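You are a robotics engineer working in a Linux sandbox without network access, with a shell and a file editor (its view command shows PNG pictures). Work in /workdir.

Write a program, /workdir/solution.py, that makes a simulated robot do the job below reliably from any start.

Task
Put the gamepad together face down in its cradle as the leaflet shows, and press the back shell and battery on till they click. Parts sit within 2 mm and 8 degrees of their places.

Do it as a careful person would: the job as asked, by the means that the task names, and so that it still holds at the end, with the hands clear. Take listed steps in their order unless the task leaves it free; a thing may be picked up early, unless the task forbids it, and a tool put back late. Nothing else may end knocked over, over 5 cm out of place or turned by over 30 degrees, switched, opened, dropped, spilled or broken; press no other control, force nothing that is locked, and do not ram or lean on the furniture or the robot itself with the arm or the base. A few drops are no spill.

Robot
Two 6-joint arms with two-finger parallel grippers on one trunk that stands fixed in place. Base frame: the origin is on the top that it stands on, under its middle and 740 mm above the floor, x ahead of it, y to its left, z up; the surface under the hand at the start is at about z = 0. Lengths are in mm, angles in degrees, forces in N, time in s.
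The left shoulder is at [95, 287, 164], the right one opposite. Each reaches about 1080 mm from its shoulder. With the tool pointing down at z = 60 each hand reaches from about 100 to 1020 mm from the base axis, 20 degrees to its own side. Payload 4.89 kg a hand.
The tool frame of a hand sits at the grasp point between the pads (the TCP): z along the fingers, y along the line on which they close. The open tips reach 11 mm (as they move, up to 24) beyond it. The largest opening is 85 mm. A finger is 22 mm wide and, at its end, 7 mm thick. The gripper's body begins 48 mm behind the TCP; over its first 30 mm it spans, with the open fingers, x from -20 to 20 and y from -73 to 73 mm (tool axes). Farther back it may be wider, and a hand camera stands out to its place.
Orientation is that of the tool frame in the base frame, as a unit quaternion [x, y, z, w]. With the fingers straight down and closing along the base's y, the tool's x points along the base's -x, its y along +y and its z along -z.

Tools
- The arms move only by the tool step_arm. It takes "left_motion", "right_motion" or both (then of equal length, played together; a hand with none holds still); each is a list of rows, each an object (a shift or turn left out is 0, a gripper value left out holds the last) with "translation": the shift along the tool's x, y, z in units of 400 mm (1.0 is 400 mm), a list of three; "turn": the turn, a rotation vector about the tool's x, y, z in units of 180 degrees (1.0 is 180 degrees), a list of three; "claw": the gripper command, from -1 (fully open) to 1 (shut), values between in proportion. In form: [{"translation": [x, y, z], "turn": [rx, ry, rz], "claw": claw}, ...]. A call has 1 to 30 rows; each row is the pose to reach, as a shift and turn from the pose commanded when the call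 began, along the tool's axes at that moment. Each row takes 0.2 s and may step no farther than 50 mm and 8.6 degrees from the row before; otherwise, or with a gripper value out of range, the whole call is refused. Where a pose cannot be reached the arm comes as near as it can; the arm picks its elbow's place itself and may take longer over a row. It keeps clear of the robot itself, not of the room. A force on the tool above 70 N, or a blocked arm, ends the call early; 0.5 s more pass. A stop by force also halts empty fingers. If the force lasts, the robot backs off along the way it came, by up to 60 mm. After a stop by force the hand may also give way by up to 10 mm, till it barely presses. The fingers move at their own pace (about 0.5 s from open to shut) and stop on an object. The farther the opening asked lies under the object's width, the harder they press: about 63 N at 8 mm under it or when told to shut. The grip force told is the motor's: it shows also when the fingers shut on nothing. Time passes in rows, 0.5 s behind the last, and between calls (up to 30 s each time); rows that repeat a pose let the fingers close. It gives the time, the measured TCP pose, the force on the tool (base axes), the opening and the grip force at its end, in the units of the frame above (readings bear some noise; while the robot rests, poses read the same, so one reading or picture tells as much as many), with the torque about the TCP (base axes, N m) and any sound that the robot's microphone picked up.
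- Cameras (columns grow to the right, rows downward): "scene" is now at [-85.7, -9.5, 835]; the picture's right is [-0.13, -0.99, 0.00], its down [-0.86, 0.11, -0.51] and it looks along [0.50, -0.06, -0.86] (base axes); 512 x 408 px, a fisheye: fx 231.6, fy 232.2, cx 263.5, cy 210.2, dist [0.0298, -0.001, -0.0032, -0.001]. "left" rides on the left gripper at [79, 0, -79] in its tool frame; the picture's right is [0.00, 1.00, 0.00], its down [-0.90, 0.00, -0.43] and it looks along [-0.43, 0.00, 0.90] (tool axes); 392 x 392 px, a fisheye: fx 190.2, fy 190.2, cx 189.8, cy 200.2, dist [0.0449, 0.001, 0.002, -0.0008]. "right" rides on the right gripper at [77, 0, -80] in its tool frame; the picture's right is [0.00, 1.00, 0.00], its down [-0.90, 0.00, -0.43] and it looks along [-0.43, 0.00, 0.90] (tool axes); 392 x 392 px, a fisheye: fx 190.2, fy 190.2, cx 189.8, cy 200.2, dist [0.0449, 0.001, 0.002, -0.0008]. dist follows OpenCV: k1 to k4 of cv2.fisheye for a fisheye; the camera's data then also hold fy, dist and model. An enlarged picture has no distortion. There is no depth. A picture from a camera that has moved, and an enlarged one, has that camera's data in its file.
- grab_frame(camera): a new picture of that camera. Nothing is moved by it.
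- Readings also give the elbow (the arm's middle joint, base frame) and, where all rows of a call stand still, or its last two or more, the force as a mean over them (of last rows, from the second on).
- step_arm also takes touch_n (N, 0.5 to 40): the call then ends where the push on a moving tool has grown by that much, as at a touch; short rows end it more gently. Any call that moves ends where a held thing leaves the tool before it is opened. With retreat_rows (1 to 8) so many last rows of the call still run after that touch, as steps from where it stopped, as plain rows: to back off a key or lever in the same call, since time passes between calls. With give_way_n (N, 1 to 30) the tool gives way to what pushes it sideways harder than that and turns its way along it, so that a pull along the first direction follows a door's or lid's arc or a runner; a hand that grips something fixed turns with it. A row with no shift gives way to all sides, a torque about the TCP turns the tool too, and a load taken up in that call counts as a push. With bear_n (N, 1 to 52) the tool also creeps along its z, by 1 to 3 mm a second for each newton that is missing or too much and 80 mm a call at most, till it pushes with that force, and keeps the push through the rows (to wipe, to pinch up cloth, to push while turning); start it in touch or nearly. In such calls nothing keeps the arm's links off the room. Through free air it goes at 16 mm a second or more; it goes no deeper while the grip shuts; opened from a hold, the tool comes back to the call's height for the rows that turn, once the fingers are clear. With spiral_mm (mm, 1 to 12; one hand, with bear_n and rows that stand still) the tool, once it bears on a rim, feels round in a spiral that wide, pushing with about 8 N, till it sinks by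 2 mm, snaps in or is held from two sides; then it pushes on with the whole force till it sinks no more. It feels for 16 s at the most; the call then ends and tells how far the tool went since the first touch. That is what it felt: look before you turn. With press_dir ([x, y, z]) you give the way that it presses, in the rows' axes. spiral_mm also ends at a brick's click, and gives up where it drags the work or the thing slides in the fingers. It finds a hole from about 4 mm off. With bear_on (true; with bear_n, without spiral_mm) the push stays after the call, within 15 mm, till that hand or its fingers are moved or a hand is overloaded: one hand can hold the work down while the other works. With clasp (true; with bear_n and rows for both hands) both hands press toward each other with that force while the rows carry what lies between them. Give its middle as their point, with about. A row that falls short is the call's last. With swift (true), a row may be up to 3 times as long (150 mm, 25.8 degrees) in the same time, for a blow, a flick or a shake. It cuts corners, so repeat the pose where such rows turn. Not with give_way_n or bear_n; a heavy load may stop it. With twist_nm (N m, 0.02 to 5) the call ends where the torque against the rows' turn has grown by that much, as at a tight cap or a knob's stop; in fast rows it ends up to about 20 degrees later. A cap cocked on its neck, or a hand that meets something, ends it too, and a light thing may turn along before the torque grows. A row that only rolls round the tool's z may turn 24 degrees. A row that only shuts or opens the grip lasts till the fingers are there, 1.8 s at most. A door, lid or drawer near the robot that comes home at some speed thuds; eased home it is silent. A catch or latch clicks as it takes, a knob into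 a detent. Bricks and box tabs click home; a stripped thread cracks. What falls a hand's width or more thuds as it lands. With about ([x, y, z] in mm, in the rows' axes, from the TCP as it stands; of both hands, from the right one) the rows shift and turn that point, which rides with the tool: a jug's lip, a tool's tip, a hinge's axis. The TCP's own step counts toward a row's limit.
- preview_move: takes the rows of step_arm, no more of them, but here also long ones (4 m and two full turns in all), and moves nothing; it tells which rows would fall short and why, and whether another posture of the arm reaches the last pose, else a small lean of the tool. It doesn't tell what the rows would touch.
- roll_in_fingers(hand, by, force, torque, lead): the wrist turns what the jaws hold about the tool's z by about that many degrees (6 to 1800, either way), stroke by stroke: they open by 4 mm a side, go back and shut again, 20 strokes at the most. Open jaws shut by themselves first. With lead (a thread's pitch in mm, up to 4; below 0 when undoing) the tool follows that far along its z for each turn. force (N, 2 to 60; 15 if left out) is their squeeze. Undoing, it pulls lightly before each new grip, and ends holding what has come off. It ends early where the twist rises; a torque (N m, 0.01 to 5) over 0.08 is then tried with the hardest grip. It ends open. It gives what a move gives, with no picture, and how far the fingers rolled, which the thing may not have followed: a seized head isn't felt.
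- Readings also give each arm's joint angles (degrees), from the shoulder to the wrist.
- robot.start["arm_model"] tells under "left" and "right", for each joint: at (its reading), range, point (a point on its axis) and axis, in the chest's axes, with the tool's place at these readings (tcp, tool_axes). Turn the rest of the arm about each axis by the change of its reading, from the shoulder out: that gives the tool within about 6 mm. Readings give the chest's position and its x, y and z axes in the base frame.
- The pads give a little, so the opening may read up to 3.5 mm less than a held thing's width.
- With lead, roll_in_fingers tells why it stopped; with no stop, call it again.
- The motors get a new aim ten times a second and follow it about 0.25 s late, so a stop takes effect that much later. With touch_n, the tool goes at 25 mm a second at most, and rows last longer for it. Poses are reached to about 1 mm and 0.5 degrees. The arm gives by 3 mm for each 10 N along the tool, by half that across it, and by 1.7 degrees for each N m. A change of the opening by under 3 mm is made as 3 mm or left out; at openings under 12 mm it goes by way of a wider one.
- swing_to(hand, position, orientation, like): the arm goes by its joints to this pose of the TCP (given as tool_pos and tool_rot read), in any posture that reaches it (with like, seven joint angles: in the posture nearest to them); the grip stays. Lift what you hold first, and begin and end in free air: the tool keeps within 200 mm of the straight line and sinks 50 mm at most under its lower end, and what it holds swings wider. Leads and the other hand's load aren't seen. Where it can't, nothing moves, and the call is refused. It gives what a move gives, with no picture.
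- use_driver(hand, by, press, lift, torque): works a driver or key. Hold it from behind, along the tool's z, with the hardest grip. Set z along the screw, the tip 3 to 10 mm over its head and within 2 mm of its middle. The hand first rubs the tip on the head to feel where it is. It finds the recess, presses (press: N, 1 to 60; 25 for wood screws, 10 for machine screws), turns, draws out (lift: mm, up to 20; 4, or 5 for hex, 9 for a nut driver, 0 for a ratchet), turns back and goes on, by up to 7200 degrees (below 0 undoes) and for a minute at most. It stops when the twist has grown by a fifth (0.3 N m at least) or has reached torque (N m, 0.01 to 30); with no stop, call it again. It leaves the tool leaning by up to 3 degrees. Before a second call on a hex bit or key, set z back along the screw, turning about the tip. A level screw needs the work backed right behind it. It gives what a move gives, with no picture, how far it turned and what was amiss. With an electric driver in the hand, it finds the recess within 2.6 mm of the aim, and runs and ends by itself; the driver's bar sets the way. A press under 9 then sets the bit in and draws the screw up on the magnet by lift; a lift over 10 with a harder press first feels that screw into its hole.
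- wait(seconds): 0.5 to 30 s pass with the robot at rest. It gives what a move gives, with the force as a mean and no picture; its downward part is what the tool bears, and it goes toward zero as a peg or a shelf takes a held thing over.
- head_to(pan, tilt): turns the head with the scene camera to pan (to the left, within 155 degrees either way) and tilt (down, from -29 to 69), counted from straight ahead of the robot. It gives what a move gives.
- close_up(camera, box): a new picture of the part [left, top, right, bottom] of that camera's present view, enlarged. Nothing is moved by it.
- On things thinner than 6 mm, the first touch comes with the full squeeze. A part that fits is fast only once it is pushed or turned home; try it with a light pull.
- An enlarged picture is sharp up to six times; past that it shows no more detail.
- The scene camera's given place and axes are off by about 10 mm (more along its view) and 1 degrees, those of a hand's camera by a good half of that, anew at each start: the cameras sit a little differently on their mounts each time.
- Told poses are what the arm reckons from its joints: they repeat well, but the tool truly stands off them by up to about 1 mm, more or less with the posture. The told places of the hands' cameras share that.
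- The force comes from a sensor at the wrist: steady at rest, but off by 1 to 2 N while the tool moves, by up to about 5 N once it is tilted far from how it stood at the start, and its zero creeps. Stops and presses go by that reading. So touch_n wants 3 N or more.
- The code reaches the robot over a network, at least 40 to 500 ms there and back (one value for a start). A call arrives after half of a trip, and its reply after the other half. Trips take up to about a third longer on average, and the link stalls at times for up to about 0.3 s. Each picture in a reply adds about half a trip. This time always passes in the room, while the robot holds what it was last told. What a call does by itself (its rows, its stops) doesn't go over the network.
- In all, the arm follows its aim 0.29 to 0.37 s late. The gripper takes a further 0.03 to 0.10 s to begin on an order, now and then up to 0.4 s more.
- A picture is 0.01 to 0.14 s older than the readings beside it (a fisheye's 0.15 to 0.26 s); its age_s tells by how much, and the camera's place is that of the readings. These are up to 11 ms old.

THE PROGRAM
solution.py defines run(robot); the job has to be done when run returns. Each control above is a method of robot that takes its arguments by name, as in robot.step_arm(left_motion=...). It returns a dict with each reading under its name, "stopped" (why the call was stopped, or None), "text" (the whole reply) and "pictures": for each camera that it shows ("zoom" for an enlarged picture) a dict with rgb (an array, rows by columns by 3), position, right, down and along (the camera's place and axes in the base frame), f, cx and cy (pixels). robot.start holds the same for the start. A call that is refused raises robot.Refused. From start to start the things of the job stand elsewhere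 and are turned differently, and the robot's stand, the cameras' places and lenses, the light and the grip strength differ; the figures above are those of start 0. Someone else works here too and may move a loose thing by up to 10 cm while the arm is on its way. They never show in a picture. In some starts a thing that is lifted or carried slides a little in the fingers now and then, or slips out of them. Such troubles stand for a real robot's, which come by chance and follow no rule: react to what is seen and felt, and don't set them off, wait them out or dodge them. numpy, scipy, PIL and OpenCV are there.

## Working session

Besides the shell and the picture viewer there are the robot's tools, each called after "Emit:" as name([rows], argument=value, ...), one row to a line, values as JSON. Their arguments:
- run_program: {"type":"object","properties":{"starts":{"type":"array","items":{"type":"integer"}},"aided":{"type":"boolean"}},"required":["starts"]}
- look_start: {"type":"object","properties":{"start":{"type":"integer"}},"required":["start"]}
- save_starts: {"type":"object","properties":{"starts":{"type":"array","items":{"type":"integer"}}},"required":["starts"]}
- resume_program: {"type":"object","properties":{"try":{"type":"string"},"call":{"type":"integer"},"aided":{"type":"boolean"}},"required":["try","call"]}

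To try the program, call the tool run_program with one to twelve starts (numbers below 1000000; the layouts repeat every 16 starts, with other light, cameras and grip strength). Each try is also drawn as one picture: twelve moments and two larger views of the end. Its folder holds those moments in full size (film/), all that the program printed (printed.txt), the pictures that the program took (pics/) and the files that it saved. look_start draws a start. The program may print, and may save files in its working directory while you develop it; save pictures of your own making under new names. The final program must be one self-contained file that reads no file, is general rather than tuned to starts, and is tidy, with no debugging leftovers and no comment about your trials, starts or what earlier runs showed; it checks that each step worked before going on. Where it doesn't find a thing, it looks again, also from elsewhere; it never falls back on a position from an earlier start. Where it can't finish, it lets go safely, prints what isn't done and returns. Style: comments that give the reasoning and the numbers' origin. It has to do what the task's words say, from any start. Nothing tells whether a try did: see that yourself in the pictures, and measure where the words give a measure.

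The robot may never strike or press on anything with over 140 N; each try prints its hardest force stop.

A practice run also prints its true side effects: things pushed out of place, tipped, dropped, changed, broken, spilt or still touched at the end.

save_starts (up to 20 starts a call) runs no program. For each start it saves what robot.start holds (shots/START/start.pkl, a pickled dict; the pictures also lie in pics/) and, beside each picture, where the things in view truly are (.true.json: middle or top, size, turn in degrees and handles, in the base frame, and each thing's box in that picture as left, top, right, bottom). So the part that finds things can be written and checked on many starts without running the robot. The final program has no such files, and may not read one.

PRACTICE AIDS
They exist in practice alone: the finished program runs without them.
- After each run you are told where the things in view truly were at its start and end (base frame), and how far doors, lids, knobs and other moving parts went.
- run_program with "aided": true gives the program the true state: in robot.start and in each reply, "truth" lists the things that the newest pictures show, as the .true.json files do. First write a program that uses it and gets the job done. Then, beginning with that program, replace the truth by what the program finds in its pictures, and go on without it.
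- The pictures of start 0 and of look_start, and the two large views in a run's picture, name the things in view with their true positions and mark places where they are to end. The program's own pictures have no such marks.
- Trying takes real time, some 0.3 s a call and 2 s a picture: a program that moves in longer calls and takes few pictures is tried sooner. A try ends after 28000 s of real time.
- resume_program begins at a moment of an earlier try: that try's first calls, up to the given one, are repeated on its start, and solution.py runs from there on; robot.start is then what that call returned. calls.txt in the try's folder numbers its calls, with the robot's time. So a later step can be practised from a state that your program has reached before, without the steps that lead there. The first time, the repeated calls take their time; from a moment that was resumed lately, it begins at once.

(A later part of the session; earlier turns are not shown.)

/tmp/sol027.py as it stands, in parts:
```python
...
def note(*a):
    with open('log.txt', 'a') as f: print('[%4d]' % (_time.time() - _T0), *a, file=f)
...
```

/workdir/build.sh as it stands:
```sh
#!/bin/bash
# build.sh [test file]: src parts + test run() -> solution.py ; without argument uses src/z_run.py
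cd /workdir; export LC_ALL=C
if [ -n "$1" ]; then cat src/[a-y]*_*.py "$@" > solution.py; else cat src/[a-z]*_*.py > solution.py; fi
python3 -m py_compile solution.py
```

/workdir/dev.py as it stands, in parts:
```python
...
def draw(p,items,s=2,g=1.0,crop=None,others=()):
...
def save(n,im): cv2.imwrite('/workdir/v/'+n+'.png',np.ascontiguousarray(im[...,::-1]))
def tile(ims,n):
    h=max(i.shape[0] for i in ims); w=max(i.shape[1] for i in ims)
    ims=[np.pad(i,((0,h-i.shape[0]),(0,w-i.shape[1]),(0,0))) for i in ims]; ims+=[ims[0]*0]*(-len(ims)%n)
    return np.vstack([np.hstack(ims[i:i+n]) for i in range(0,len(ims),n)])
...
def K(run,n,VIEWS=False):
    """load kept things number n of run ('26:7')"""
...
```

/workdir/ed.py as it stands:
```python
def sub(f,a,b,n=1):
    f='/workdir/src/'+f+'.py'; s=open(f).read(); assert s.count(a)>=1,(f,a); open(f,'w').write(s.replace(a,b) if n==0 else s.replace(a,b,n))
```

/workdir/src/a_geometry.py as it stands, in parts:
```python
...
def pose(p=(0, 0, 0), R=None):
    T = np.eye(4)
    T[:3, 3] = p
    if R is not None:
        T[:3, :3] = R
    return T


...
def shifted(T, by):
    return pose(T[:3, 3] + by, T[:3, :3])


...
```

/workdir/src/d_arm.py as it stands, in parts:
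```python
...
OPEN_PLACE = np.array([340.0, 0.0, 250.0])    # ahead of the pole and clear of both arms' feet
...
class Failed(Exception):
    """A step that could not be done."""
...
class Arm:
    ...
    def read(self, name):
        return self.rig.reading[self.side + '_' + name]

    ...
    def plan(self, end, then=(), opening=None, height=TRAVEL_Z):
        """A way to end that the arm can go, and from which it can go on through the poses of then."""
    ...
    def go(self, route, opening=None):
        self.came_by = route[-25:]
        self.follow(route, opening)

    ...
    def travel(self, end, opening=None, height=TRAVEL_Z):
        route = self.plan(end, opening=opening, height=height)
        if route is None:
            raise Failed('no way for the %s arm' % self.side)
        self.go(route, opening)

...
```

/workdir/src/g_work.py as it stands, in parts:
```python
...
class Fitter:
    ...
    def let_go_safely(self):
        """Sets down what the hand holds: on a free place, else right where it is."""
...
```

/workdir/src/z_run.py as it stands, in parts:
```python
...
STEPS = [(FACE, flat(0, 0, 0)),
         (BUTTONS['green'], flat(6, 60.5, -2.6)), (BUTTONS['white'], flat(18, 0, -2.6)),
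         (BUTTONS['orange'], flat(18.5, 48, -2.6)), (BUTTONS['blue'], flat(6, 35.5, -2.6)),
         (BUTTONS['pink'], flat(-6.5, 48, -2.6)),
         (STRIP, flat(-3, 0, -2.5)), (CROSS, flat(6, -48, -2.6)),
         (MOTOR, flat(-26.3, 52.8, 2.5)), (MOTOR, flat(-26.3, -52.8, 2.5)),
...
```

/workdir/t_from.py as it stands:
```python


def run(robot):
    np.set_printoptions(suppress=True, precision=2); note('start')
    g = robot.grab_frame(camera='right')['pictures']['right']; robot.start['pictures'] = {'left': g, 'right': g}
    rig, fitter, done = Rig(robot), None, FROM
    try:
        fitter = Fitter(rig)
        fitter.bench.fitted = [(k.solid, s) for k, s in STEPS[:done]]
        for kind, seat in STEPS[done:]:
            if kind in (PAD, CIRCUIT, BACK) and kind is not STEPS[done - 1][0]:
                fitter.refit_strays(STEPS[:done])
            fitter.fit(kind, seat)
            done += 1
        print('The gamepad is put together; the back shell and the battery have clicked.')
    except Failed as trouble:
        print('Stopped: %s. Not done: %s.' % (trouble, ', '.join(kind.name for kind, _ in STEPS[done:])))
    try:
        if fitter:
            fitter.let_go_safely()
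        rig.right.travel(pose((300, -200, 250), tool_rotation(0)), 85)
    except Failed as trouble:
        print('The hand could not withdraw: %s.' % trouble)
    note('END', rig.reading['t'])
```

```bash
cd /workdir && python3 - <<'E'
from ed import sub
sub('z_run', '''    except Failed as trouble:
        print('Stopped: %s. Not done: %s.' % (trouble, ', '.join(kind.name for kind, _ in STEPS[done:])))
    try:
        if fitter:
            fitter.let_go_safely()
        rig.right.travel(pose((300, -200, 250), tool_rotation(0)), 85)
    except Failed as trouble:
''', '''    except MISHAPS as trouble:
        note('FAILED', _tb.format_exc())
        print('Stopped: %s. Not done: %s.' % (trouble, ', '.join(kind.name for kind, _ in STEPS[done:])))
    try:
        if fitter:
            fitter.let_go_safely()
        rig.right.withdraw()
    except MISHAPS as trouble:
''')
sub('aa_debug','import time as _time,','import traceback as _tb, time as _time,')
sub('d_arm','''def tool_rotation(''','''# A picture or a pose that fits nothing may also leave a computation without an answer.
MISHAPS = (Failed, ArithmeticError, LookupError, ValueError, cv2.error)


def tool_rotation(''')
sub('d_arm','''    def park(self):''','''    def withdraw(self):
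        """Takes the hand well clear of the work."""
        here = self.pose
        for end in (pose(OPEN_PLACE, tool_rotation(0)), pose(OPEN_PLACE, here[:3, :3]), shifted(here, 80 * Z)):
            route = self.plan(end)
            if route:
                return self.go(route)
        raise Failed('no way for the %s arm' % self.side)

    def park(self):''')
sub('g_work','''            except Failed as trouble:
                print('%s: %s' % (kind.name, trouble))
                note('TROUBLE', trouble)''','''            except MISHAPS as trouble:
                print('%s: %s' % (kind.name, trouble))
                note('TROUBLE', trouble if isinstance(trouble, Failed) else _tb.format_exc())''')
E
sed -i "s/rig.right.travel(pose((300, -200, 250), tool_rotation(0)), 85)/rig.right.withdraw()/; s/except Failed as trouble/except MISHAPS as trouble/" t_from.py
./build.sh && echo ok
```

```text
ok
```

Emit:
run_program(starts=[16,17,18,19,20,22,23,24,25,26,28,29])

```text
start 16: the program ran to its end; ended at 564 s after 324 calls; force stops 0; side effects: none; picture: runs/041_start16/film.png
truly, at the start (base frame, mm): gamepad face shell middle [390.0, 195.0, 26.0], turned -90.0 degrees; cross key middle [113.0, -76.0, 6.0], turned -121.0 degrees; orange gamepad button middle [143.0, 59.0, 6.0], turned -53.0 degrees; blue gamepad button middle [137.0, 135.0, 6.0], turned 45.0 degrees; menu key strip middle [275.0, 256.0, 16.0], turned 61.0 degrees; shoulder key middle [216.0, 168.0, 15.0], turned 82.0 degrees; shoulder key middle [350.0, 310.0, 6.0], turned -176.0 degrees; small vibration motor middle [258.0, 160.0, 19.0], turned 19.0 degrees; small vibration motor middle [159.0, 98.0, 9.0], turned -62.0 degrees; rubber contact pad middle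 [228.0, -145.0, 21.0], turned -90.0 degrees; rubber contact pad middle [228.0, -210.0, 21.0], turned -90.0 degrees; gamepad circuit board middle [300.0, -210.0, 23.0], turned -90.0 degrees; gamepad back shell middle [395.0, -210.0, 19.0], turned -90.0 degrees; clip-on battery middle [431.0, -19.0, 17.0], turned -115.0 degrees; gamepad leaflet middle [587.0, -78.0, 133.0], turned -89.0 degrees; fuses case middle [667.0, 342.0, 32.0], turned -92.0 degrees
truly, at the end (base frame, mm): gamepad face shell middle [255.0, -10.0, 33.0], turned -90.0 degrees; cross key middle [113.0, -76.0, 6.0], turned -121.0 degrees; orange gamepad button middle [143.0, 59.0, 6.0], turned -53.0 degrees; green gamepad button middle [261.0, 51.0, 26.0], turned -100.0 degrees; pink gamepad button middle [60.0, 126.0, 6.0], turned 168.0 degrees; blue gamepad button middle [137.0, 135.0, 6.0], turned 45.0 degrees; white gamepad button middle [68.0, 77.0, 6.0], turned 161.0 degrees; menu key strip middle [275.0, 256.0, 16.0], turned 61.0 degrees; shoulder key middle [216.0, 168.0, 15.0], turned 82.0 degrees; shoulder key middle [350.0, 310.0, 6.0], turned -176.0 degrees; small vibration motor middle [258.0, 160.0, 19.0], turned 19.0 degrees; small vibration motor middle [159.0, 98.0, 9.0], turned -62.0 degrees; rubber contact pad middle [228.0, -145.0, 21.0], turned -90.0 degrees; rubber contact pad middle [228.0, -210.0, 21.0], turned -90.0 degrees; gamepad circuit board middle [300.0, -210.0, 23.0], turned -90.0 degrees; gamepad back shell middle [395.0, -210.0, 19.0], turned -90.0 degrees
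white button: the white button is no longer where it was seen
white button: the white button is no longer where it was seen
white button: the white button is no longer where it was seen
white button: the white button is no longer where it was seen
white button: the white button is no longer where it was seen
white button: the white button is no longer where it was seen
white button: the white button is no longer where it was seen
white button: the white button is no longer where it was seen
white button: the white button is no longer where it was seen
white button: the white button is no longer where it was seen
white button: the white button is no longer where it was seen
white button: the white button is no longer where it was seen
white button: the white button is no longer where it was seen
white button: the white button is no longer where it was seen
Stopped: the white button could not be put in. Not done: white button, orange button, blue button, pink button, menu strip, cross key, motor, motor, shoulder key, shoulder key, contact pad, contact pad, circuit board, back shell, battery.

start 17: the program ran to its end; ended at 1181 s after 725 calls; force stops 0; side effects: none; picture: runs/041_start17/film.png
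truly, at the start (base frame, mm): gamepad face shell middle [390.0, 95.0, 26.0], turned -90.0 degrees; cross key middle [297.0, 201.0, 11.0], turned -65.0 degrees; pink gamepad button middle [268.0, 155.0, 16.0], turned -30.0 degrees; blue gamepad button middle [206.0, 178.0, 16.0], turned 63.0 degrees; menu key strip middle [180.0, 106.0, 5.0], turned -100.0 degrees; shoulder key middle [82.0, 195.0, 5.0], turned -26.0 degrees; shoulder key middle [350.0, 203.0, 5.0], turned -147.0 degrees; small vibration motor middle [177.0, -166.0, 9.0], turned 79.0 degrees; rubber contact pad middle [228.0, -245.0, 21.0], turned -90.0 degrees; rubber contact pad middle [228.0, -310.0, 21.0], turned -90.0 degrees; gamepad circuit board middle [300.0, -310.0, 23.0], turned -90.0 degrees; gamepad back shell middle [407.0, -300.0, 19.0], turned -91.0 degrees; clip-on battery middle [356.0, -120.0, 17.0], turned -34.0 degrees; fuses case middle [667.0, 242.0, 32.0], turned -92.0 degrees; gamepad leaflet middle [575.0, -163.0, 133.0], turned -92.0 degrees; springs case middle [660.0, 410.0, 32.0], turned -87.0 degrees
truly, at the end (base frame, mm): gamepad face shell middle [256.0, -110.0, 33.0], turned -90.0 degrees; cross key middle [262.0, -158.0, 26.0], turned 90.0 degrees; pink gamepad button middle [250.0, -62.0, 26.0], turned -57.0 degrees; blue gamepad button middle [262.0, -74.0, 26.0], turned 124.0 degrees; menu key strip middle [253.0, -110.0, 27.0], turned 90.0 degrees; shoulder key middle [293.0, -150.0, 30.0], turned -91.0 degrees; small vibration motor middle [229.0, -163.0, 34.0], turned -131.0 degrees; rubber contact pad middle [262.0, -158.0, 35.0], turned -179.0 degrees; gamepad circuit board middle [263.0, -110.0, 41.0], turned -91.0 degrees; gamepad back shell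 middle [256.0, -110.0, 42.0], turned -90.0 degrees; clip-on battery middle [268.0, -110.0, 55.0], turned -90.0 degrees; gamepad kit board middle [320.0, -110.0, 10.0], turned -90.0 degrees; gamepad cradle middle [255.0, -110.0, 20.0], turned -90.0 degrees; gamepad leaflet middle [575.0, -163.0, 133.0], turned -92.0 degrees; duster middle [299.0, 335.0, 23.0], its own corners [[287.0, 423.0, 25.0], [280.0, 337.0, 5.0], [260.0, 279.0, 10.0], [378.0, 336.0, 6.0]], 19% lying open; rag tub middle [290.0, 335.0, 20.0], turned -90.0 degrees
menu strip: no way for the right arm
The gamepad is put together; the back shell and the battery have clicked.

start 18: the program ran to its end; ended at 1325 s after 827 calls; force stops 0; side effects: none; picture: runs/041_start18/film.png
truly, at the start (base frame, mm): gamepad face shell middle [401.0, 214.0, 26.0], turned -80.0 degrees; green gamepad button middle [177.0, 200.0, 6.0], turned 86.0 degrees; pink gamepad button middle [240.0, 262.0, 16.0], turned -132.0 degrees; shoulder key middle [161.0, 134.0, 5.0], turned -176.0 degrees; shoulder key middle [242.0, 193.0, 15.0], turned 42.0 degrees; small vibration motor middle [283.0, 307.0, 8.0], turned 4.0 degrees; small vibration motor middle [300.0, 154.0, 19.0], turned -108.0 degrees; rubber contact pad middle [228.0, -145.0, 21.0], turned -90.0 degrees; rubber contact pad middle [228.0, -210.0, 21.0], turned -90.0 degrees; gamepad circuit board middle [300.0, -210.0, 23.0], turned -90.0 degrees; gamepad back shell middle [395.0, -210.0, 19.0], turned -90.0 degrees; clip-on battery middle [436.0, -56.0, 17.0], turned 85.0 degrees; gamepad leaflet middle [613.0, -20.0, 133.0], turned -88.0 degrees; springs case middle [660.0, 510.0, 32.0], turned -87.0 degrees; fuses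 case middle [667.0, 342.0, 32.0], turned -92.0 degrees; duster middle [299.0, 435.0, 23.0], its own corners [[287.0, 523.0, 25.0], [280.0, 437.0, 5.0], [260.0, 379.0, 10.0], [378.0, 436.0, 6.0]], 19% lying open
truly, at the end (base frame, mm): gamepad face shell middle [256.0, -10.0, 33.0], turned -90.0 degrees; green gamepad button middle [262.0, 50.0, 26.0], turned 83.0 degrees; pink gamepad button middle [249.0, 38.0, 26.0], turned -162.0 degrees; shoulder key middle [293.0, -50.0, 30.0], turned -90.0 degrees; shoulder key middle [293.0, 30.0, 30.0], turned -90.0 degrees; small vibration motor middle [230.0, -63.0, 34.0], turned 65.0 degrees; small vibration motor middle [229.0, 43.0, 34.0], turned -83.0 degrees; gamepad back shell middle [256.0, -10.0, 42.0], turned -90.0 degrees; clip-on battery middle [268.0, -10.0, 55.0], turned 90.0 degrees; gamepad kit board middle [320.0, -10.0, 10.0], turned -90.0 degrees; gamepad cradle middle [255.0, -10.0, 20.0], turned -90.0 degrees; gamepad leaflet middle [613.0, -20.0, 133.0], turned -88.0 degrees
The gamepad is put together; the back shell and the battery have clicked.

start 19: the program ran to its end; ended at 1419 s after 881 calls; force stops 0; side effects: none; picture: runs/041_start19/film.png
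truly, at the start (base frame, mm): gamepad face shell middle [390.0, 295.0, 26.0], turned -90.0 degrees; cross key middle [128.0, 259.0, 6.0], turned 19.0 degrees; orange gamepad button middle [225.0, 357.0, 16.0], turned 26.0 degrees; green gamepad button middle [106.0, 98.0, 6.0], turned -147.0 degrees; pink gamepad button middle [254.0, 311.0, 16.0], turned -140.0 degrees; blue gamepad button middle [81.0, 296.0, 6.0], turned -139.0 degrees; white gamepad button middle [265.0, 204.0, 16.0], turned -40.0 degrees; menu key strip middle [228.0, 406.0, 5.0], turned 117.0 degrees; shoulder key middle [318.0, 206.0, 15.0], turned 177.0 degrees; shoulder key middle [12.0, 283.0, 5.0], turned -20.0 degrees; small vibration motor middle [166.0, 150.0, 9.0], turned -78.0 degrees; small vibration motor middle [215.0, 301.0, 19.0], turned 50.0 degrees; rubber contact pad middle [228.0, -45.0, 21.0], turned -90.0 degrees; rubber contact pad middle [228.0, -110.0, 21.0], turned -90.0 degrees; gamepad circuit board middle [300.0, -110.0, 23.0], turned -90.0 degrees; gamepad back shell middle [421.0, -74.0, 19.0], turned 96.0 degrees
truly, at the end (base frame, mm): gamepad face shell middle [255.0, 91.0, 33.0], turned -90.0 degrees; cross key middle [128.0, 259.0, 6.0], turned 19.0 degrees; orange gamepad button middle [273.0, 139.0, 26.0], turned 168.0 degrees; green gamepad button middle [261.0, 151.0, 26.0], turned -147.0 degrees; pink gamepad button middle [249.0, 139.0, 26.0], turned 163.0 degrees; blue gamepad button middle [261.0, 126.0, 26.0], turned 122.0 degrees; white gamepad button middle [273.0, 91.0, 26.0], turned -74.0 degrees; menu key strip middle [257.0, 344.0, 15.0], turned 119.0 degrees; shoulder key middle [318.0, 206.0, 15.0], turned 177.0 degrees; shoulder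 key middle [12.0, 283.0, 5.0], turned -20.0 degrees; small vibration motor middle [166.0, 150.0, 9.0], turned -78.0 degrees; small vibration motor middle [215.0, 301.0, 19.0], turned 50.0 degrees; rubber contact pad middle [228.0, -45.0, 21.0], turned -90.0 degrees; rubber contact pad middle [228.0, -110.0, 21.0], turned -90.0 degrees; gamepad circuit board middle [300.0, -110.0, 23.0], turned -90.0 degrees; gamepad back shell middle [421.0, -74.0, 19.0], turned 96.0 degrees
menu strip: the menu strip is not held as meant
menu strip: the menu strip is not held as meant
menu strip: the menu strip is not held as meant
menu strip: the menu strip is not held as meant
menu strip: the menu strip is not held as meant
menu strip: the menu strip is not held as meant
menu strip: the menu strip is not held as meant
menu strip: the menu strip is not held as meant
menu strip: the fingers met something beside the menu strip
menu strip: the fingers met something beside the menu strip
Stopped: the menu strip could not be put in. Not done: menu strip, cross key, motor, motor, shoulder key, shoulder key, contact pad, contact pad, circuit board, back shell, battery.

start 20: the program ran to its end; ended at 2549 s after 1478 calls; force stops 0; side effects: none; picture: runs/041_start20/film.png
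truly, at the start (base frame, mm): gamepad face shell middle [390.0, 295.0, 26.0], turned -90.0 degrees; cross key middle [237.0, 223.0, 16.0], turned -122.0 degrees; orange gamepad button middle [140.0, 122.0, 6.0], turned 73.0 degrees; green gamepad button middle [233.0, 401.0, 7.0], turned 167.0 degrees; pink gamepad button middle [364.0, 404.0, 6.0], turned -15.0 degrees; blue gamepad button middle [131.0, 197.0, 6.0], turned -100.0 degrees; white gamepad button middle [-5.0, 214.0, 6.0], turned -81.0 degrees; menu key strip middle [14.0, 163.0, 6.0], turned -17.0 degrees; shoulder key middle [68.0, 129.0, 5.0], turned 97.0 degrees; shoulder key middle [271.0, 352.0, 15.0], turned -90.0 degrees; small vibration motor middle [165.0, 315.0, 9.0], turned -92.0 degrees; small vibration motor middle [176.0, 275.0, 9.0], turned 83.0 degrees; rubber contact pad middle [228.0, -45.0, 21.0], turned -90.0 degrees; rubber contact pad middle [228.0, -110.0, 21.0], turned -90.0 degrees; gamepad circuit board middle [300.0, -110.0, 23.0], turned -90.0 degrees; gamepad back shell middle [395.0, -110.0, 19.0], turned -90.0 degrees
truly, at the end (base frame, mm): gamepad face shell middle [255.0, 91.0, 33.0], turned -90.0 degrees; cross key middle [261.0, 43.0, 26.0], turned 180.0 degrees; green gamepad button middle [262.0, 151.0, 26.0], turned 19.0 degrees; pink gamepad button middle [249.0, 139.0, 26.0], turned 4.0 degrees; white gamepad button middle [273.0, 91.0, 26.0], turned 10.0 degrees; menu key strip middle [252.0, 91.0, 27.0], turned -91.0 degrees; shoulder key middle [292.0, 130.0, 30.0], turned -90.0 degrees; shoulder key middle [293.0, 51.0, 30.0], turned -90.0 degrees; small vibration motor middle [230.0, 38.0, 34.0], turned -151.0 degrees; small vibration motor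 middle [229.0, 144.0, 34.0], turned 97.0 degrees; rubber contact pad middle [262.0, 138.0, 35.0], turned 90.0 degrees; rubber contact pad middle [264.0, -30.0, 12.0], turned 45.0 degrees; gamepad circuit board middle [284.0, -109.0, 23.0], turned -113.0 degrees; gamepad back shell middle [395.0, -110.0, 19.0], turned -90.0 degrees; clip-on battery middle [422.0, 35.0, 17.0], turned 82.0 degrees; gamepad kit board middle [320.0, 90.0, 10.0], turned -90.0 degrees
menu strip: the menu strip has slid too far in the fingers
cross key: as the cross key is turned, the fingers would meet the pins round its seat
contact pad: stopped in row 14 (right hand): the held thing left the tool; the commanded pose is now the measured one
contact pad: the fingers met something beside the contact pad
Stopped: the contact pad is not to be found. Not done: contact pad, circuit board, back shell, battery.

start 22: the program ran to its end; ended at 1242 s after 761 calls; force stops 0; side effects: none; picture: runs/041_start22/film.png
truly, at the start (base frame, mm): gamepad face shell middle [432.0, 109.0, 23.0], turned -95.0 degrees; cross key middle [58.0, -110.0, 6.0], turned 174.0 degrees; orange gamepad button middle [190.0, 228.0, 6.0], turned 105.0 degrees; green gamepad button middle [352.0, 116.0, 16.0], turned -127.0 degrees; pink gamepad button middle [218.0, 128.0, 16.0], turned 88.0 degrees; white gamepad button middle [338.0, 184.0, 16.0], turned -170.0 degrees; menu key strip middle [295.0, 138.0, 16.0], turned 98.0 degrees; shoulder key middle [277.0, 205.0, 5.0], turned -166.0 degrees; small vibration motor middle [264.0, 154.0, 19.0], turned 110.0 degrees; rubber contact pad middle [228.0, -245.0, 21.0], turned -90.0 degrees; rubber contact pad middle [228.0,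 -310.0, 21.0], turned -90.0 degrees; gamepad circuit board middle [300.0, -310.0, 23.0], turned -90.0 degrees; gamepad back shell middle [395.0, -310.0, 19.0], turned -90.0 degrees; clip-on battery middle [442.0, -85.0, 17.0], turned -173.0 degrees; fuses case middle [667.0, 242.0, 32.0], turned -92.0 degrees; gamepad leaflet middle [608.0, -88.0, 133.0], turned -92.0 degrees
truly, at the end (base frame, mm): gamepad face shell middle [256.0, -110.0, 33.0], turned -90.0 degrees; orange gamepad button middle [274.0, -62.0, 26.0], turned 34.0 degrees; green gamepad button middle [262.0, -49.0, 26.0], turned -19.0 degrees; pink gamepad button middle [250.0, -62.0, 26.0], turned -126.0 degrees; white gamepad button middle [274.0, -110.0, 26.0], turned -161.0 degrees; menu key strip middle [253.0, -110.0, 27.0], turned -90.0 degrees; shoulder key middle [293.0, -70.0, 30.0], turned -90.0 degrees; shoulder key middle [293.0, -150.0, 30.0], turned -90.0 degrees; small vibration motor middle [229.0, -57.0, 34.0], turned 5.0 degrees; rubber contact pad middle [262.0, -158.0, 35.0], turned 0.0 degrees; gamepad circuit board middle [263.0, -110.0, 41.0], turned -90.0 degrees; gamepad back shell middle [256.0, -110.0, 42.0], turned -90.0 degrees; clip-on battery middle [268.0, -110.0, 55.0], turned -90.0 degrees; gamepad kit board middle [320.0, -110.0, 10.0], turned -90.0 degrees; gamepad cradle middle [255.0, -110.0, 20.0], turned -90.0 degrees; gamepad leaflet middle [608.0, -88.0, 133.0], turned -92.0 degrees
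The gamepad is put together; the back shell and the battery have clicked.

start 23: the program ran to its end; ended at 1624 s after 1052 calls; force stops 0; side effects: none; picture: runs/041_start23/film.png
truly, at the start (base frame, mm): gamepad face shell middle [390.0, 195.0, 26.0], turned -90.0 degrees; cross key middle [174.0, 197.0, 6.0], turned -173.0 degrees; orange gamepad button middle [185.0, 315.0, 6.0], turned 135.0 degrees; green gamepad button middle [108.0, 215.0, 6.0], turned -107.0 degrees; pink gamepad button middle [129.0, 86.0, 6.0], turned 122.0 degrees; blue gamepad button middle [118.0, -29.0, 6.0], turned -137.0 degrees; menu key strip middle [281.0, 128.0, 16.0], turned 136.0 degrees; shoulder key middle [172.0, 119.0, 6.0], turned 169.0 degrees; small vibration motor middle [326.0, 279.0, 19.0], turned 163.0 degrees; small vibration motor middle [170.0, 54.0, 9.0], turned 120.0 degrees; rubber contact pad middle [228.0, -145.0, 21.0], turned -90.0 degrees; rubber contact pad middle [228.0, -210.0, 21.0], turned -90.0 degrees; gamepad circuit board middle [300.0, -210.0, 23.0], turned -90.0 degrees; gamepad back shell middle [395.0, -210.0, 19.0], turned -90.0 degrees; clip-on battery middle [383.0, 42.0, 17.0], turned -25.0 degrees; gamepad leaflet middle [603.0, 12.0, 133.0], turned -85.0 degrees
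truly, at the end (base frame, mm): gamepad face shell middle [256.0, -10.0, 33.0], turned -90.0 degrees; cross key middle [262.0, -58.0, 26.0], turned -90.0 degrees; orange gamepad button middle [274.0, 38.0, 26.0], turned -7.0 degrees; green gamepad button middle [262.0, 50.0, 26.0], turned 102.0 degrees; pink gamepad button middle [250.0, 38.0, 26.0], turned -147.0 degrees; blue gamepad button middle [262.0, 25.0, 26.0], turned 102.0 degrees; menu key strip middle [253.0, -10.0, 27.0], turned 90.0 degrees; shoulder key middle [293.0, -50.0, 30.0], turned -91.0 degrees; shoulder key middle [293.0, 30.0, 30.0], turned 90.0 degrees; small vibration motor middle [230.0, -63.0, 34.0], turned -168.0 degrees; small vibration motor middle [229.0, 43.0, 34.0], turned -75.0 degrees; rubber contact pad middle [262.0, 38.0, 35.0], turned -90.0 degrees; gamepad circuit board middle [263.0, -10.0, 41.0], turned -89.0 degrees; gamepad back shell middle [256.0, -10.0, 42.0], turned -90.0 degrees; clip-on battery middle [268.0, -10.0, 55.0], turned -90.0 degrees; gamepad kit board middle [320.0, -10.0, 10.0], turned -90.0 degrees
orange button: stopped in row 6 (right hand): the held thing left the tool; the commanded pose is now the measured one
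cross key: as the cross key is turned, the fingers would meet the pins round its seat
cross key: as the cross key is turned, the fingers would meet the pins round its seat
shoulder key: the shoulder key is no longer where it was seen
contact pad: stopped in row 3 (right hand): the held thing left the tool; the commanded pose is now the measured one
back shell: stopped in row 9 (right hand): the held thing left the tool; the commanded pose is now the measured one
The gamepad is put together; the back shell and the battery have clicked.

start 24: the program ran to its end; ended at 599 s after 453 calls; force stops 0; side effects: none; picture: runs/041_start24/film.png
truly, at the start (base frame, mm): gamepad face shell middle [406.0, 223.0, 26.0], turned 80.0 degrees; cross key middle [142.0, 188.0, 6.0], turned 174.0 degrees; green gamepad button middle [174.0, 353.0, 6.0], turned -88.0 degrees; pink gamepad button middle [118.0, 100.0, 6.0], turned -84.0 degrees; blue gamepad button middle [62.0, 63.0, 6.0], turned 133.0 degrees; white gamepad button middle [133.0, 28.0, 6.0], turned -53.0 degrees; menu key strip middle [212.0, 173.0, 16.0], turned 160.0 degrees; shoulder key middle [321.0, 354.0, 5.0], turned 151.0 degrees; shoulder key middle [260.0, 271.0, 15.0], turned -112.0 degrees; small vibration motor middle [273.0, 186.0, 19.0], turned 150.0 degrees; small vibration motor middle [163.0, 243.0, 9.0], turned -174.0 degrees; rubber contact pad middle [228.0, -95.0, 21.0], turned -90.0 degrees; rubber contact pad middle [228.0, -160.0, 21.0], turned -90.0 degrees; gamepad circuit board middle [300.0, -160.0, 23.0], turned -90.0 degrees; gamepad back shell middle [417.0, -103.0, 19.0], turned 93.0 degrees; clip-on battery middle [413.0, 90.0, 17.0], turned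 97.0 degrees
truly, at the end (base frame, mm): gamepad face shell middle [255.0, 41.0, 33.0], turned -90.0 degrees; cross key middle [142.0, 188.0, 6.0], turned 174.0 degrees; orange gamepad button middle [274.0, 89.0, 26.0], turned 122.0 degrees; green gamepad button middle [262.0, 101.0, 26.0], turned 151.0 degrees; pink gamepad button middle [118.0, 100.0, 6.0], turned -84.0 degrees; blue gamepad button middle [62.0, 63.0, 6.0], turned 133.0 degrees; white gamepad button middle [273.0, 41.0, 26.0], turned -169.0 degrees; menu key strip middle [212.0, 173.0, 16.0], turned 160.0 degrees; shoulder key middle [321.0, 354.0, 5.0], turned 151.0 degrees; shoulder key middle [260.0, 271.0, 15.0], turned -112.0 degrees; small vibration motor middle [273.0, 186.0, 19.0], turned 150.0 degrees; small vibration motor middle [163.0, 243.0, 9.0], turned -174.0 degrees; rubber contact pad middle [228.0, -95.0, 21.0], turned -90.0 degrees; rubber contact pad middle [228.0, -160.0, 21.0], turned -90.0 degrees; gamepad circuit board middle [300.0, -160.0, 23.0], turned -90.0 degrees; gamepad back shell middle [417.0, -103.0, 19.0], turned 93.0 degrees
blue button: the blue button is no longer where it was seen
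blue button: the blue button is no longer where it was seen
blue button: the blue button is no longer where it was seen
blue button: the blue button is no longer where it was seen
blue button: the blue button is no longer where it was seen
blue button: the blue button is no longer where it was seen
blue button: the blue button is no longer where it was seen
blue button: the blue button is no longer where it was seen
blue button: the blue button is no longer where it was seen
blue button: the blue button is no longer where it was seen
blue button: the blue button is no longer where it was seen
blue button: the blue button is no longer where it was seen
blue button: the blue button is no longer where it was seen
blue button: the blue button is no longer where it was seen
Stopped: the blue button could not be put in. Not done: blue button, pink button, menu strip, cross key, motor, motor, shoulder key, shoulder key, contact pad, contact pad, circuit board, back shell, battery.

start 25: the program ran to its end; ended at 1171 s after 766 calls; force stops 0; side effects: none; picture: runs/041_start25/film.png
truly, at the start (base frame, mm): gamepad face shell middle [393.0, 176.0, 26.0], turned 89.0 degrees; cross key middle [91.0, 190.0, 6.0], turned -3.0 degrees; orange gamepad button middle [314.0, 236.0, 16.0], turned -147.0 degrees; green gamepad button middle [138.0, -79.0, 6.0], turned 171.0 degrees; pink gamepad button middle [309.0, 274.0, 16.0], turned -122.0 degrees; blue gamepad button middle [159.0, 52.0, 6.0], turned 101.0 degrees; white gamepad button middle [140.0, 132.0, 6.0], turned -53.0 degrees; menu key strip middle [199.0, 303.0, 6.0], turned 24.0 degrees; shoulder key middle [176.0, 176.0, 5.0], turned 91.0 degrees; shoulder key middle [214.0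, 182.0, 15.0], turned -33.0 degrees; small vibration motor middle [136.0, 90.0, 9.0], turned -141.0 degrees; small vibration motor middle [260.0, 303.0, 9.0], turned 7.0 degrees; rubber contact pad middle [228.0, -145.0, 21.0], turned -90.0 degrees; rubber contact pad middle [228.0, -210.0, 21.0], turned -90.0 degrees; gamepad circuit board middle [300.0, -210.0, 23.0], turned -90.0 degrees; gamepad back shell middle [395.0, -210.0, 19.0], turned -90.0 degrees
truly, at the end (base frame, mm): gamepad face shell middle [256.0, -10.0, 33.0], turned -90.0 degrees; cross key middle [262.0, -58.0, 26.0], turned -90.0 degrees; orange gamepad button middle [274.0, 38.0, 26.0], turned 34.0 degrees; green gamepad button middle [262.0, 50.0, 26.0], turned 138.0 degrees; pink gamepad button middle [250.0, 38.0, 26.0], turned -123.0 degrees; blue gamepad button middle [262.0, 25.0, 26.0], turned -52.0 degrees; white gamepad button middle [274.0, -10.0, 26.0], turned -135.0 degrees; menu key strip middle [253.0, -10.0, 27.0], turned 90.0 degrees; shoulder key middle [293.0, -50.0, 30.0], turned -91.0 degrees; shoulder key middle [293.0, 30.0, 30.0], turned -90.0 degrees; small vibration motor middle [230.0, 43.0, 34.0], turned -126.0 degrees; small vibration motor middle [230.0, -63.0, 34.0], turned -111.0 degrees; rubber contact pad middle [262.0, -58.0, 35.0], turned 91.0 degrees; rubber contact pad middle [262.0, 38.0, 35.0], turned 89.0 degrees; gamepad circuit board middle [263.0, -10.0, 41.0], turned -91.0 degrees; gamepad back shell middle [256.0, -10.0, 42.0], turned -90.0 degrees
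circuit board: stopped in row 7 (right hand): the held thing left the tool; the commanded pose is now the measured one
The gamepad is put together; the back shell and the battery have clicked.

start 26: the program ran to its end; ended at 1002 s after 534 calls; force stops 0; side effects: none; picture: runs/041_start26/film.png
truly, at the start (base frame, mm): gamepad face shell middle [390.0, 195.0, 26.0], turned -90.0 degrees; cross key middle [49.0, 129.0, 6.0], turned 137.0 degrees; orange gamepad button middle [95.0, 139.0, 6.0], turned -143.0 degrees; green gamepad button middle [301.0, 240.0, 16.0], turned 36.0 degrees; pink gamepad button middle [177.0, 10.0, 6.0], turned -2.0 degrees; white gamepad button middle [112.0, 4.0, 6.0], turned -1.0 degrees; menu key strip middle [331.0, 298.0, 6.0], turned 175.0 degrees; shoulder key middle [149.0, 232.0, 5.0], turned -2.0 degrees; small vibration motor middle [231.0, 121.0, 19.0], turned 39.0 degrees; small vibration motor middle [265.0, 245.0, 19.0], turned 0.0 degrees; rubber contact pad middle [228.0, -145.0, 21.0], turned -90.0 degrees; rubber contact pad middle [228.0, -210.0, 21.0], turned -90.0 degrees; gamepad circuit board middle [300.0, -210.0, 23.0], turned -90.0 degrees; gamepad back shell middle [395.0, -210.0, 19.0], turned -90.0 degrees; clip-on battery middle [405.0, 42.0, 17.0], turned 51.0 degrees; gamepad leaflet middle [588.0, 25.0, 133.0], turned -85.0 degrees
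truly, at the end (base frame, mm): gamepad face shell middle [256.0, -12.0, 33.0], turned -90.0 degrees; cross key middle [49.0, 129.0, 6.0], turned 137.0 degrees; orange gamepad button middle [275.0, 36.0, 26.0], turned -70.0 degrees; green gamepad button middle [262.0, 49.0, 26.0], turned -105.0 degrees; pink gamepad button middle [177.0, 10.0, 6.0], turned -2.0 degrees; blue gamepad button middle [86.0, 70.0, 6.0], turned -99.0 degrees; white gamepad button middle [275.0, -11.0, 26.0], turned 106.0 degrees; menu key strip middle [331.0, 298.0, 6.0], turned 175.0 degrees; shoulder key middle [149.0, 232.0, 5.0], turned -2.0 degrees; shoulder key middle [64.0, 195.0, 5.0], turned -139.0 degrees; small vibration motor middle [231.0, 121.0, 19.0], turned 39.0 degrees; small vibration motor middle [265.0, 245.0, 19.0], turned 0.0 degrees; rubber contact pad middle [228.0, -145.0, 21.0], turned -90.0 degrees; rubber contact pad middle [228.0, -210.0, 21.0], turned -90.0 degrees; gamepad circuit board middle [300.0, -210.0, 23.0], turned -90.0 degrees; gamepad back shell middle [395.0, -210.0, 19.0], turned -90.0 degrees
white button: stopped in row 3 (right hand): the held thing left the tool; the commanded pose is now the measured one
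white button: the white button is not held as meant
white button: stopped in row 14 (right hand): the held thing left the tool; the commanded pose is now the measured one
white button: the fingers met something beside the white button
white button: the fingers met something beside the white button
blue button: the blue button is no longer where it was seen
blue button: the blue button is no longer where it was seen
blue button: the blue button is no longer where it was seen
blue button: the blue button is no longer where it was seen
blue button: the blue button is no longer where it was seen
blue button: the blue button is no longer where it was seen
blue button: the blue button is no longer where it was seen
blue button: the blue button is no longer where it was seen
blue button: the blue button is no longer where it was seen
blue button: the blue button is no longer where it was seen
blue button: the blue button is no longer where it was seen
blue button: the blue button is no longer where it was seen
blue button: the blue button is no longer where it was seen
blue button: the blue button is no longer where it was seen
Stopped: the blue button could not be put in. Not done: blue button, pink button, menu strip, cross key, motor, motor, shoulder key, shoulder key, contact pad, contact pad, circuit board, back shell, battery.

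start 28: the program ran to its end; ended at 2101 s after 1221 calls; force stops 1, the hardest at 70 N; side effects: none; picture: runs/041_start28/film.png
truly, at the start (base frame, mm): gamepad face shell middle [390.0, 195.0, 26.0], turned -90.0 degrees; green gamepad button middle [289.0, 255.0, 16.0], turned -98.0 degrees; shoulder key middle [361.0, 307.0, 9.0], turned -101.0 degrees; rubber contact pad middle [228.0, -145.0, 21.0], turned -90.0 degrees; rubber contact pad middle [228.0, -210.0, 21.0], turned -90.0 degrees; gamepad circuit board middle [300.0, -210.0, 23.0], turned -90.0 degrees; gamepad back shell middle [395.0, -210.0, 19.0], turned -90.0 degrees; clip-on battery middle [392.0, 31.0, 17.0], turned -86.0 degrees; gamepad leaflet middle [599.0, -105.0, 133.0], turned -86.0 degrees; fuses case middle [667.0, 342.0, 32.0], turned -92.0 degrees; springs case middle [660.0, 510.0, 32.0], turned -87.0 degrees; gamepad kit board middle [320.0, -10.0, 10.0], turned -90.0 degrees; hinges case middle [657.0, -515.0, 32.0], turned -95.0 degrees
truly, at the end (base frame, mm): gamepad face shell middle [256.0, -10.0, 33.0], turned -90.0 degrees; green gamepad button middle [261.0, 50.0, 26.0], turned -18.0 degrees; shoulder key middle [293.0, -51.0, 30.0], turned -89.0 degrees; shoulder key middle [292.0, 29.0, 30.0], turned -90.0 degrees; gamepad back shell middle [256.0, -10.0, 42.0], turned -90.0 degrees; clip-on battery middle [268.0, -10.0, 55.0], turned -90.0 degrees; gamepad kit board middle [320.0, -10.0, 10.0], turned -90.0 degrees; gamepad cradle middle [255.0, -10.0, 20.0], turned -90.0 degrees; gamepad leaflet middle [600.0, -105.0, 133.0], turned -86.0 degrees
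green button: stopped in row 10 (right hand): the held thing left the tool; the commanded pose is now the measured one
white button: stopped in row 10 (right hand): the held thing left the tool; the commanded pose is now the measured one
menu strip: the menu strip does not go in
cross key: as the cross key is turned, the fingers would meet the pins round its seat
motor: stopped in row 6 (right hand): the held thing left the tool; the commanded pose is now the measured one
motor: stopped in row 6 (right hand): the held thing left the tool; the commanded pose is now the measured one
The gamepad is put together; the back shell and the battery have clicked.

start 29: the program ran to its end; ended at 411 s after 294 calls; force stops 0; side effects: none; picture: runs/041_start29/film.png
truly, at the start (base frame, mm): gamepad face shell middle [393.0, 158.0, 26.0], turned -90.0 degrees; cross key middle [240.0, 116.0, 16.0], turned -21.0 degrees; orange gamepad button middle [327.0, 310.0, 6.0], turned 9.0 degrees; green gamepad button middle [46.0, 100.0, 6.0], turned -70.0 degrees; pink gamepad button middle [148.0, 9.0, 6.0], turned 99.0 degrees; blue gamepad button middle [162.0, -46.0, 6.0], turned -123.0 degrees; white gamepad button middle [268.0, 315.0, 6.0], turned 6.0 degrees; menu key strip middle [63.0, 186.0, 6.0], turned -62.0 degrees; shoulder key middle [168.0, 312.0, 5.0], turned -88.0 degrees; shoulder key middle [76.0, 58.0, 5.0], turned -49.0 degrees; small vibration motor middle [162.0, 74.0, 9.0], turned 140.0 degrees; small vibration motor middle [176.0, 192.0, 9.0], turned -9.0 degrees; rubber contact pad middle [228.0, -145.0, 21.0], turned -90.0 degrees; rubber contact pad middle [228.0, -210.0, 21.0], turned -90.0 degrees; gamepad circuit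 board middle [300.0, -210.0, 23.0], turned -90.0 degrees; gamepad back shell middle [395.0, -210.0, 19.0], turned -90.0 degrees
truly, at the end (base frame, mm): gamepad face shell middle [255.0, -10.0, 33.0], turned -90.0 degrees; cross key middle [240.0, 116.0, 16.0], turned -21.0 degrees; orange gamepad button middle [327.0, 310.0, 6.0], turned 9.0 degrees; green gamepad button middle [46.0, 100.0, 6.0], turned -70.0 degrees; pink gamepad button middle [148.0, 9.0, 6.0], turned 99.0 degrees; blue gamepad button middle [162.0, -46.0, 6.0], turned -123.0 degrees; white gamepad button middle [268.0, 315.0, 6.0], turned 6.0 degrees; menu key strip middle [63.0, 186.0, 6.0], turned -62.0 degrees; shoulder key middle [168.0, 312.0, 5.0], turned -88.0 degrees; shoulder key middle [76.0, 58.0, 5.0], turned -49.0 degrees; small vibration motor middle [162.0, 74.0, 9.0], turned 140.0 degrees; small vibration motor middle [176.0, 192.0, 9.0], turned -9.0 degrees; rubber contact pad middle [228.0, -145.0, 21.0], turned -90.0 degrees; rubber contact pad middle [228.0, -210.0, 21.0], turned -90.0 degrees; gamepad circuit board middle [300.0, -210.0, 23.0], turned -90.0 degrees; gamepad back shell middle [395.0, -210.0, 19.0], turned -90.0 degrees
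green button: the green button is no longer where it was seen
green button: the green button is no longer where it was seen
green button: the green button is no longer where it was seen
green button: the green button is no longer where it was seen
green button: the green button is no longer where it was seen
green button: the green button is no longer where it was seen
green button: the green button is no longer where it was seen
green button: the green button is no longer where it was seen
green button: the green button is no longer where it was seen
green button: the green button is no longer where it was seen
green button: the green button is no longer where it was seen
green button: the green button is no longer where it was seen
green button: the green button is no longer where it was seen
green button: the green button is no longer where it was seen
Stopped: the green button could not be put in. Not done: green button, white button, orange button, blue button, pink button, menu strip, cross key, motor, motor, shoulder key, shoulder key, contact pad, contact pad, circuit board, back shell, battery.
```

```bash
cd /workdir; for s in 16 24 26 29; do echo "== $s"; grep -n "again\|chose\|TROUBLE" runs/041_start$s/log.txt | tail -6; ls runs/041_start$s/k*again* | tail -1; done; cat dev.py; cat t40.py
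```

```text
== 16
90:[ 745] chose False cost 4.9 w 14 lean 0/0 yaw 0/-90 refused 0 [-2.5  0.  25.8]
91:[ 747] again [ 0.    0.   -0.47] turn 0.0 tilt 0.0 support 0.00 share 0.00 in 0.69
92:[ 747] TROUBLE the white button is no longer where it was seen
95:[ 785] chose False cost 4.9 w 14 lean 0/0 yaw 0/-90 refused 0 [-2.5  0.  25.8]
96:[ 788] again [ 0.    0.   -0.46] turn 0.0 tilt 0.0 support 0.00 share 0.00 in 0.68
97:[ 788] TROUBLE the white button is no longer where it was seen
runs/041_start16/k053_again.pkl
== 24
118:[ 860] chose False cost 5.6 w 14 lean 8/8 yaw 0/180 refused 0 [ 1.9  0.  27.3]
119:[ 862] again [ 0.    0.   -0.44] turn 0.0 tilt 0.0 support 0.00 share 0.00 in 0.92
120:[ 862] TROUBLE the blue button is no longer where it was seen
123:[ 884] chose False cost 5.6 w 14 lean 8/8 yaw 0/180 refused 0 [ 1.9  0.  27.3]
124:[ 887] again [ 0.   0.  -0.5] turn 0.0 tilt 0.0 support 0.00 share 0.00 in 0.93
125:[ 887] TROUBLE the blue button is no longer where it was seen
runs/041_start24/k064_again.pkl
== 26
156:[1528] chose False cost 4.9 w 14 lean 0/0 yaw 0/-180 refused 0 [ 2.5  0.  27.3]
157:[1531] again [ 0.    0.   -0.33] turn 0.0 tilt 0.0 support 0.00 share 0.00 in 0.96
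158:[1531] TROUBLE the blue button is no longer where it was seen
161:[1554] chose False cost 4.9 w 14 lean 0/0 yaw 0/-180 refused 0 [ 2.5  0.  27.3]
162:[1556] again [ 0.    0.   -0.37] turn 0.0 tilt 0.0 support 0.00 share 0.00 in 0.95
163:[1556] TROUBLE the blue button is no longer where it was seen
runs/041_start26/k149_again.pkl
== 29
77:[ 539] chose False cost 6.6 w 14 lean 0/0 yaw 30/-0 refused 0 [ 0.   0.  28.3]
78:[ 541] again [ 0.    0.   -0.54] turn 0.0 tilt 0.0 support 0.00 share 0.00 in 0.78
79:[ 541] TROUBLE the green button is no longer where it was seen
82:[ 567] chose False cost 6.6 w 14 lean 0/0 yaw 30/-0 refused 0 [ 0.   0.  28.3]
83:[ 569] again [ 0.    0.   -0.22] turn 0.0 tilt 0.0 support 0.00 share 0.00 in 0.77
84:[ 569] TROUBLE the green button is no longer where it was seen
runs/041_start29/k048_again.pkl
import pickle,glob,time
import numpy as np
np.set_printoptions(precision=2,suppress=True,linewidth=170)
for f in sorted(glob.glob('/workdir/src/[a-y]*_*.py')): exec(compile(open(f).read(),f,'exec'))
def P(d):
    p=Picture(d,pose(d['position'],np.stack([d['right'],d['down'],d['along']],1)))
    if 'tool' in d: p.tool=pose(*d['tool']); p.opening=d.get('w',85)
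    return p
def draw(p,items,s=2,g=1.0,crop=None,others=()):
    im=cv2.resize((255*(p.rgb/255.)**(1/g)).astype(np.uint8),None,fx=s,fy=s,interpolation=cv2.INTER_CUBIC)
    for solid,T in items:
        e=Edges(p,solid,T,others)
        if not len(e): continue
        for q,o in zip(p.project(apply(T,e.points)),e.outline):
            cv2.circle(im,tuple(np.round(((q+.5)*s-.5)*8).astype(int)),8,(255,0,0) if o else (0,128,255),-1,cv2.LINE_AA,3)
    if crop: c=int(crop*s); im=im[c:-c,c:-c]
    return im[::-1,::-1]
def save(n,im): cv2.imwrite('/workdir/v/'+n+'.png',np.ascontiguousarray(im[...,::-1]))
def tile(ims,n):
    h=max(i.shape[0] for i in ims); w=max(i.shape[1] for i in ims)
    ims=[np.pad(i,((0,h-i.shape[0]),(0,w-i.shape[1]),(0,0))) for i in ims]; ims+=[ims[0]*0]*(-len(ims)%n)
    return np.vstack([np.hstack(ims[i:i+n]) for i in range(0,len(ims),n)])
def show(T): return '%s yaw %.1f tilt %.1f'%(T[:3,3],heading(T[:3,0]),tilt_of(T))
def dims(pics,solid,Ts,reaches=(1.5,1,.6,.4),groups=None,minn=12):
    """per edge group: shift (dx,dy,dz) and growth"""
    import copy
    if not isinstance(Ts,list): Ts=[Ts]*len(pics)
    for g in np.unique(solid.group):
        if g%3==2 or (groups and g not in groups): continue
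        V=[(Edges(p,solid,T,keep=solid.group==g),T) for p,T in zip(pics,Ts)]; V=[(v,T) for v,T in V if len(v)>2]
        if sum(len(v) for v,_ in V)<minn: continue
        x=np.zeros(4)
        def setp(x):
            for v,T in V: v.points=solid.points[v.index]+x[:3]+x[3]*solid.face_a[v.index]
        def mis(x): setp(x); return np.concatenate([v.misses(T) for v,T in V])
        for r in reaches:
            setp(x)
            for v,T in V: v.match(T,r)
            h=mis(x); J=np.array([mis(x+.01*e)-h for e in np.eye(4)]).T/.01; w=np.concatenate([v.weights for v,_ in V])
            x=x+robust_step(h,J,w,r,0.05)
        h=mis(x); q=solid.points[solid.group==g]
        sup=(w*np.exp(-(h/.2)**2)).mean()
        if sup>.15 and abs(x).max()>.17: print(' %s c%.0f,%.0f z%.1f s%.0fx%.0f -> %.1f %.1f %.1f g%.2f s%.1f'%('T' if g%3==0 else 'B',*((q.max(0)+q.min(0))/2)[:2],q[0,2],*np.ptp(q,axis=0)[:2],*x,sup))
def U(d):
    p=Picture(dict(rgb=cv2.imdecode(d['rgb'],1),f=d['f'][0],fy=d['f'][1],cx=d['centre'][0],cy=d['centre'][1],dist=d['dist'],model='fisheye' if d['dist'] is not None else ''),d['camera'])
    p.tool,p.opening,p.told=d['tool'],d['opening'],d['told']; return p
def Zp(run): return pickle.load(open(glob.glob('/workdir/runs/%03d_*/z.pkl'%run)[0],'rb'))
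def Zs(run): return {int(f.split('start')[1].split('/')[0]):pickle.load(open(f,'rb')) for f in glob.glob('/workdir/runs/%03d_*/z.pkl'%run)}
def white_of(v):
    px=np.vstack([U(d).rgb.reshape(-1,3) for d in v['survey'][:3]]).astype(float)
    px=px[(px.max(1)<250)&(px.min(1)>.6*px.max(1))]; b=px.sum(1); return np.median(px[b>np.percentile(b,60)],0)
def UW(ds,w):
    o=[U(d) for d in ds]
    for p in o: p.white=w
    return o
def kind_of(n):
    for k in [*BUTTONS.values()]:
        if n.split()[0]==k.name.split()[0]: return k
    for w,k in (('strip',STRIP),('cross',CROSS),('motor',MOTOR),('shoulder',KEY),('contact',PAD),('circuit',CIRCUIT),('face',FACE),('back',BACK),('battery',BATTERY)):
        if w in n: return k
import hashlib,os
_IDX={}; VIEWS=False
def rundir(r):
    r=str(r); a=r.split(':'); return glob.glob('/workdir/runs/%03d_*%s'%(int(a[0]),'start'+a[1] if len(a)>1 else ''))[0]
def pic_index(d):
    if d not in _IDX:
        f=d+'/index.pkl'
        if not os.path.exists(f): pickle.dump({hashlib.md5(np.ascontiguousarray(cv2.imread(p)[...,::-1]).tobytes()).hexdigest():p for p in glob.glob(d+'/pics/*.png')},open(f,'wb'))
        _IDX[d]=pickle.load(open(f,'rb'))
    return _IDX[d]
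def K(run,n,VIEWS=False):
    """load kept things number n of run ('26:7')"""
    d=rundir(run); f=glob.glob(d+'/k%03d_*.pkl'%n)[0]; overs=[]
    class L(pickle.Unpickler):
        def persistent_load(self,p):
            if p[0]=='name': return eval(p[1],globals())
            if p[0]=='over':
                o=Overhead.__new__(Overhead); overs.append((o,p)); return o
            _,h,cam,f,c,dist,tool,opening,white=p
            q=Picture(dict(rgb=cv2.imread(pic_index(d)[h])[...,::-1],f=f[0],fy=f[1],cx=c[0],cy=c[1],dist=dist,model='fisheye' if dist is not None else ''),cam)
            q.tool,q.opening,q.white=tool,opening,white; q.file=pic_index(d)[h][-13:]; return q
    t=L(open(f,'rb')).load()
    b=next((x for x in t if isinstance(x,Bench)),None) or next((x.bench for x in t if isinstance(x,Fitter)),None)
    for o,p in overs if VIEWS else []: o.__init__(p[1],p[2]+p[3]/2,p[3]//2,b.board)
    return t
def kept(run): print(' '.join(os.path.basename(f)[1:-4] for f in sorted(glob.glob(rundir(run)+'/k*.pkl'))))
exec(open('dev.py').read())
import sys
ims=[]
for a in sys.argv[1:]:
    run,n=a.rsplit(':',1)
    b,pics,kind,spot,T=K(run,int(n))
    print(a,kind.name,show(T))
    ims+=[draw(p,[(kind.solid,T)],s=1.1,g=1.5,others=b.near(spot)) for p in pics]+[pics[0].rgb*0]*(3-len(pics))
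save('a',tile(ims,3))
```

```bash
cd /workdir && cat > t45.py <<'E'
exec(open('dev.py').read())
ims=[]
for r,n in (('41:16',53),('41:24',64),('41:26',149),('41:29',48)):
    b,pics,kind,T0,T=K(r,n)
    p=pics[0]; print(r,p.eye,T[:3,3],p.file)
    ims.append(draw(p,[(kind.solid,T)],s=1.2,g=1.3))
save('a',tile(ims,4))
E
python3 t45.py; ls runs/041_start16/pics | tail -5
```

```text
41:16 [-18.17  76.99 155.35] [68.78 77.17 -0.7 ] /364_zoom.png
41:24 [  8.62  64.05 156.93] [61.63 62.23 -1.  ] /492_zoom.png
41:26 [ 14.68  75.   138.8 ] [85.5  70.16 -0.4 ] /580_zoom.png
41:29 [-20.59  70.02 150.08] [46.16 99.67 -0.7 ] /327_zoom.png
357_zoom.png
360_zoom.json
360_zoom.png
364_zoom.json
364_zoom.png
```

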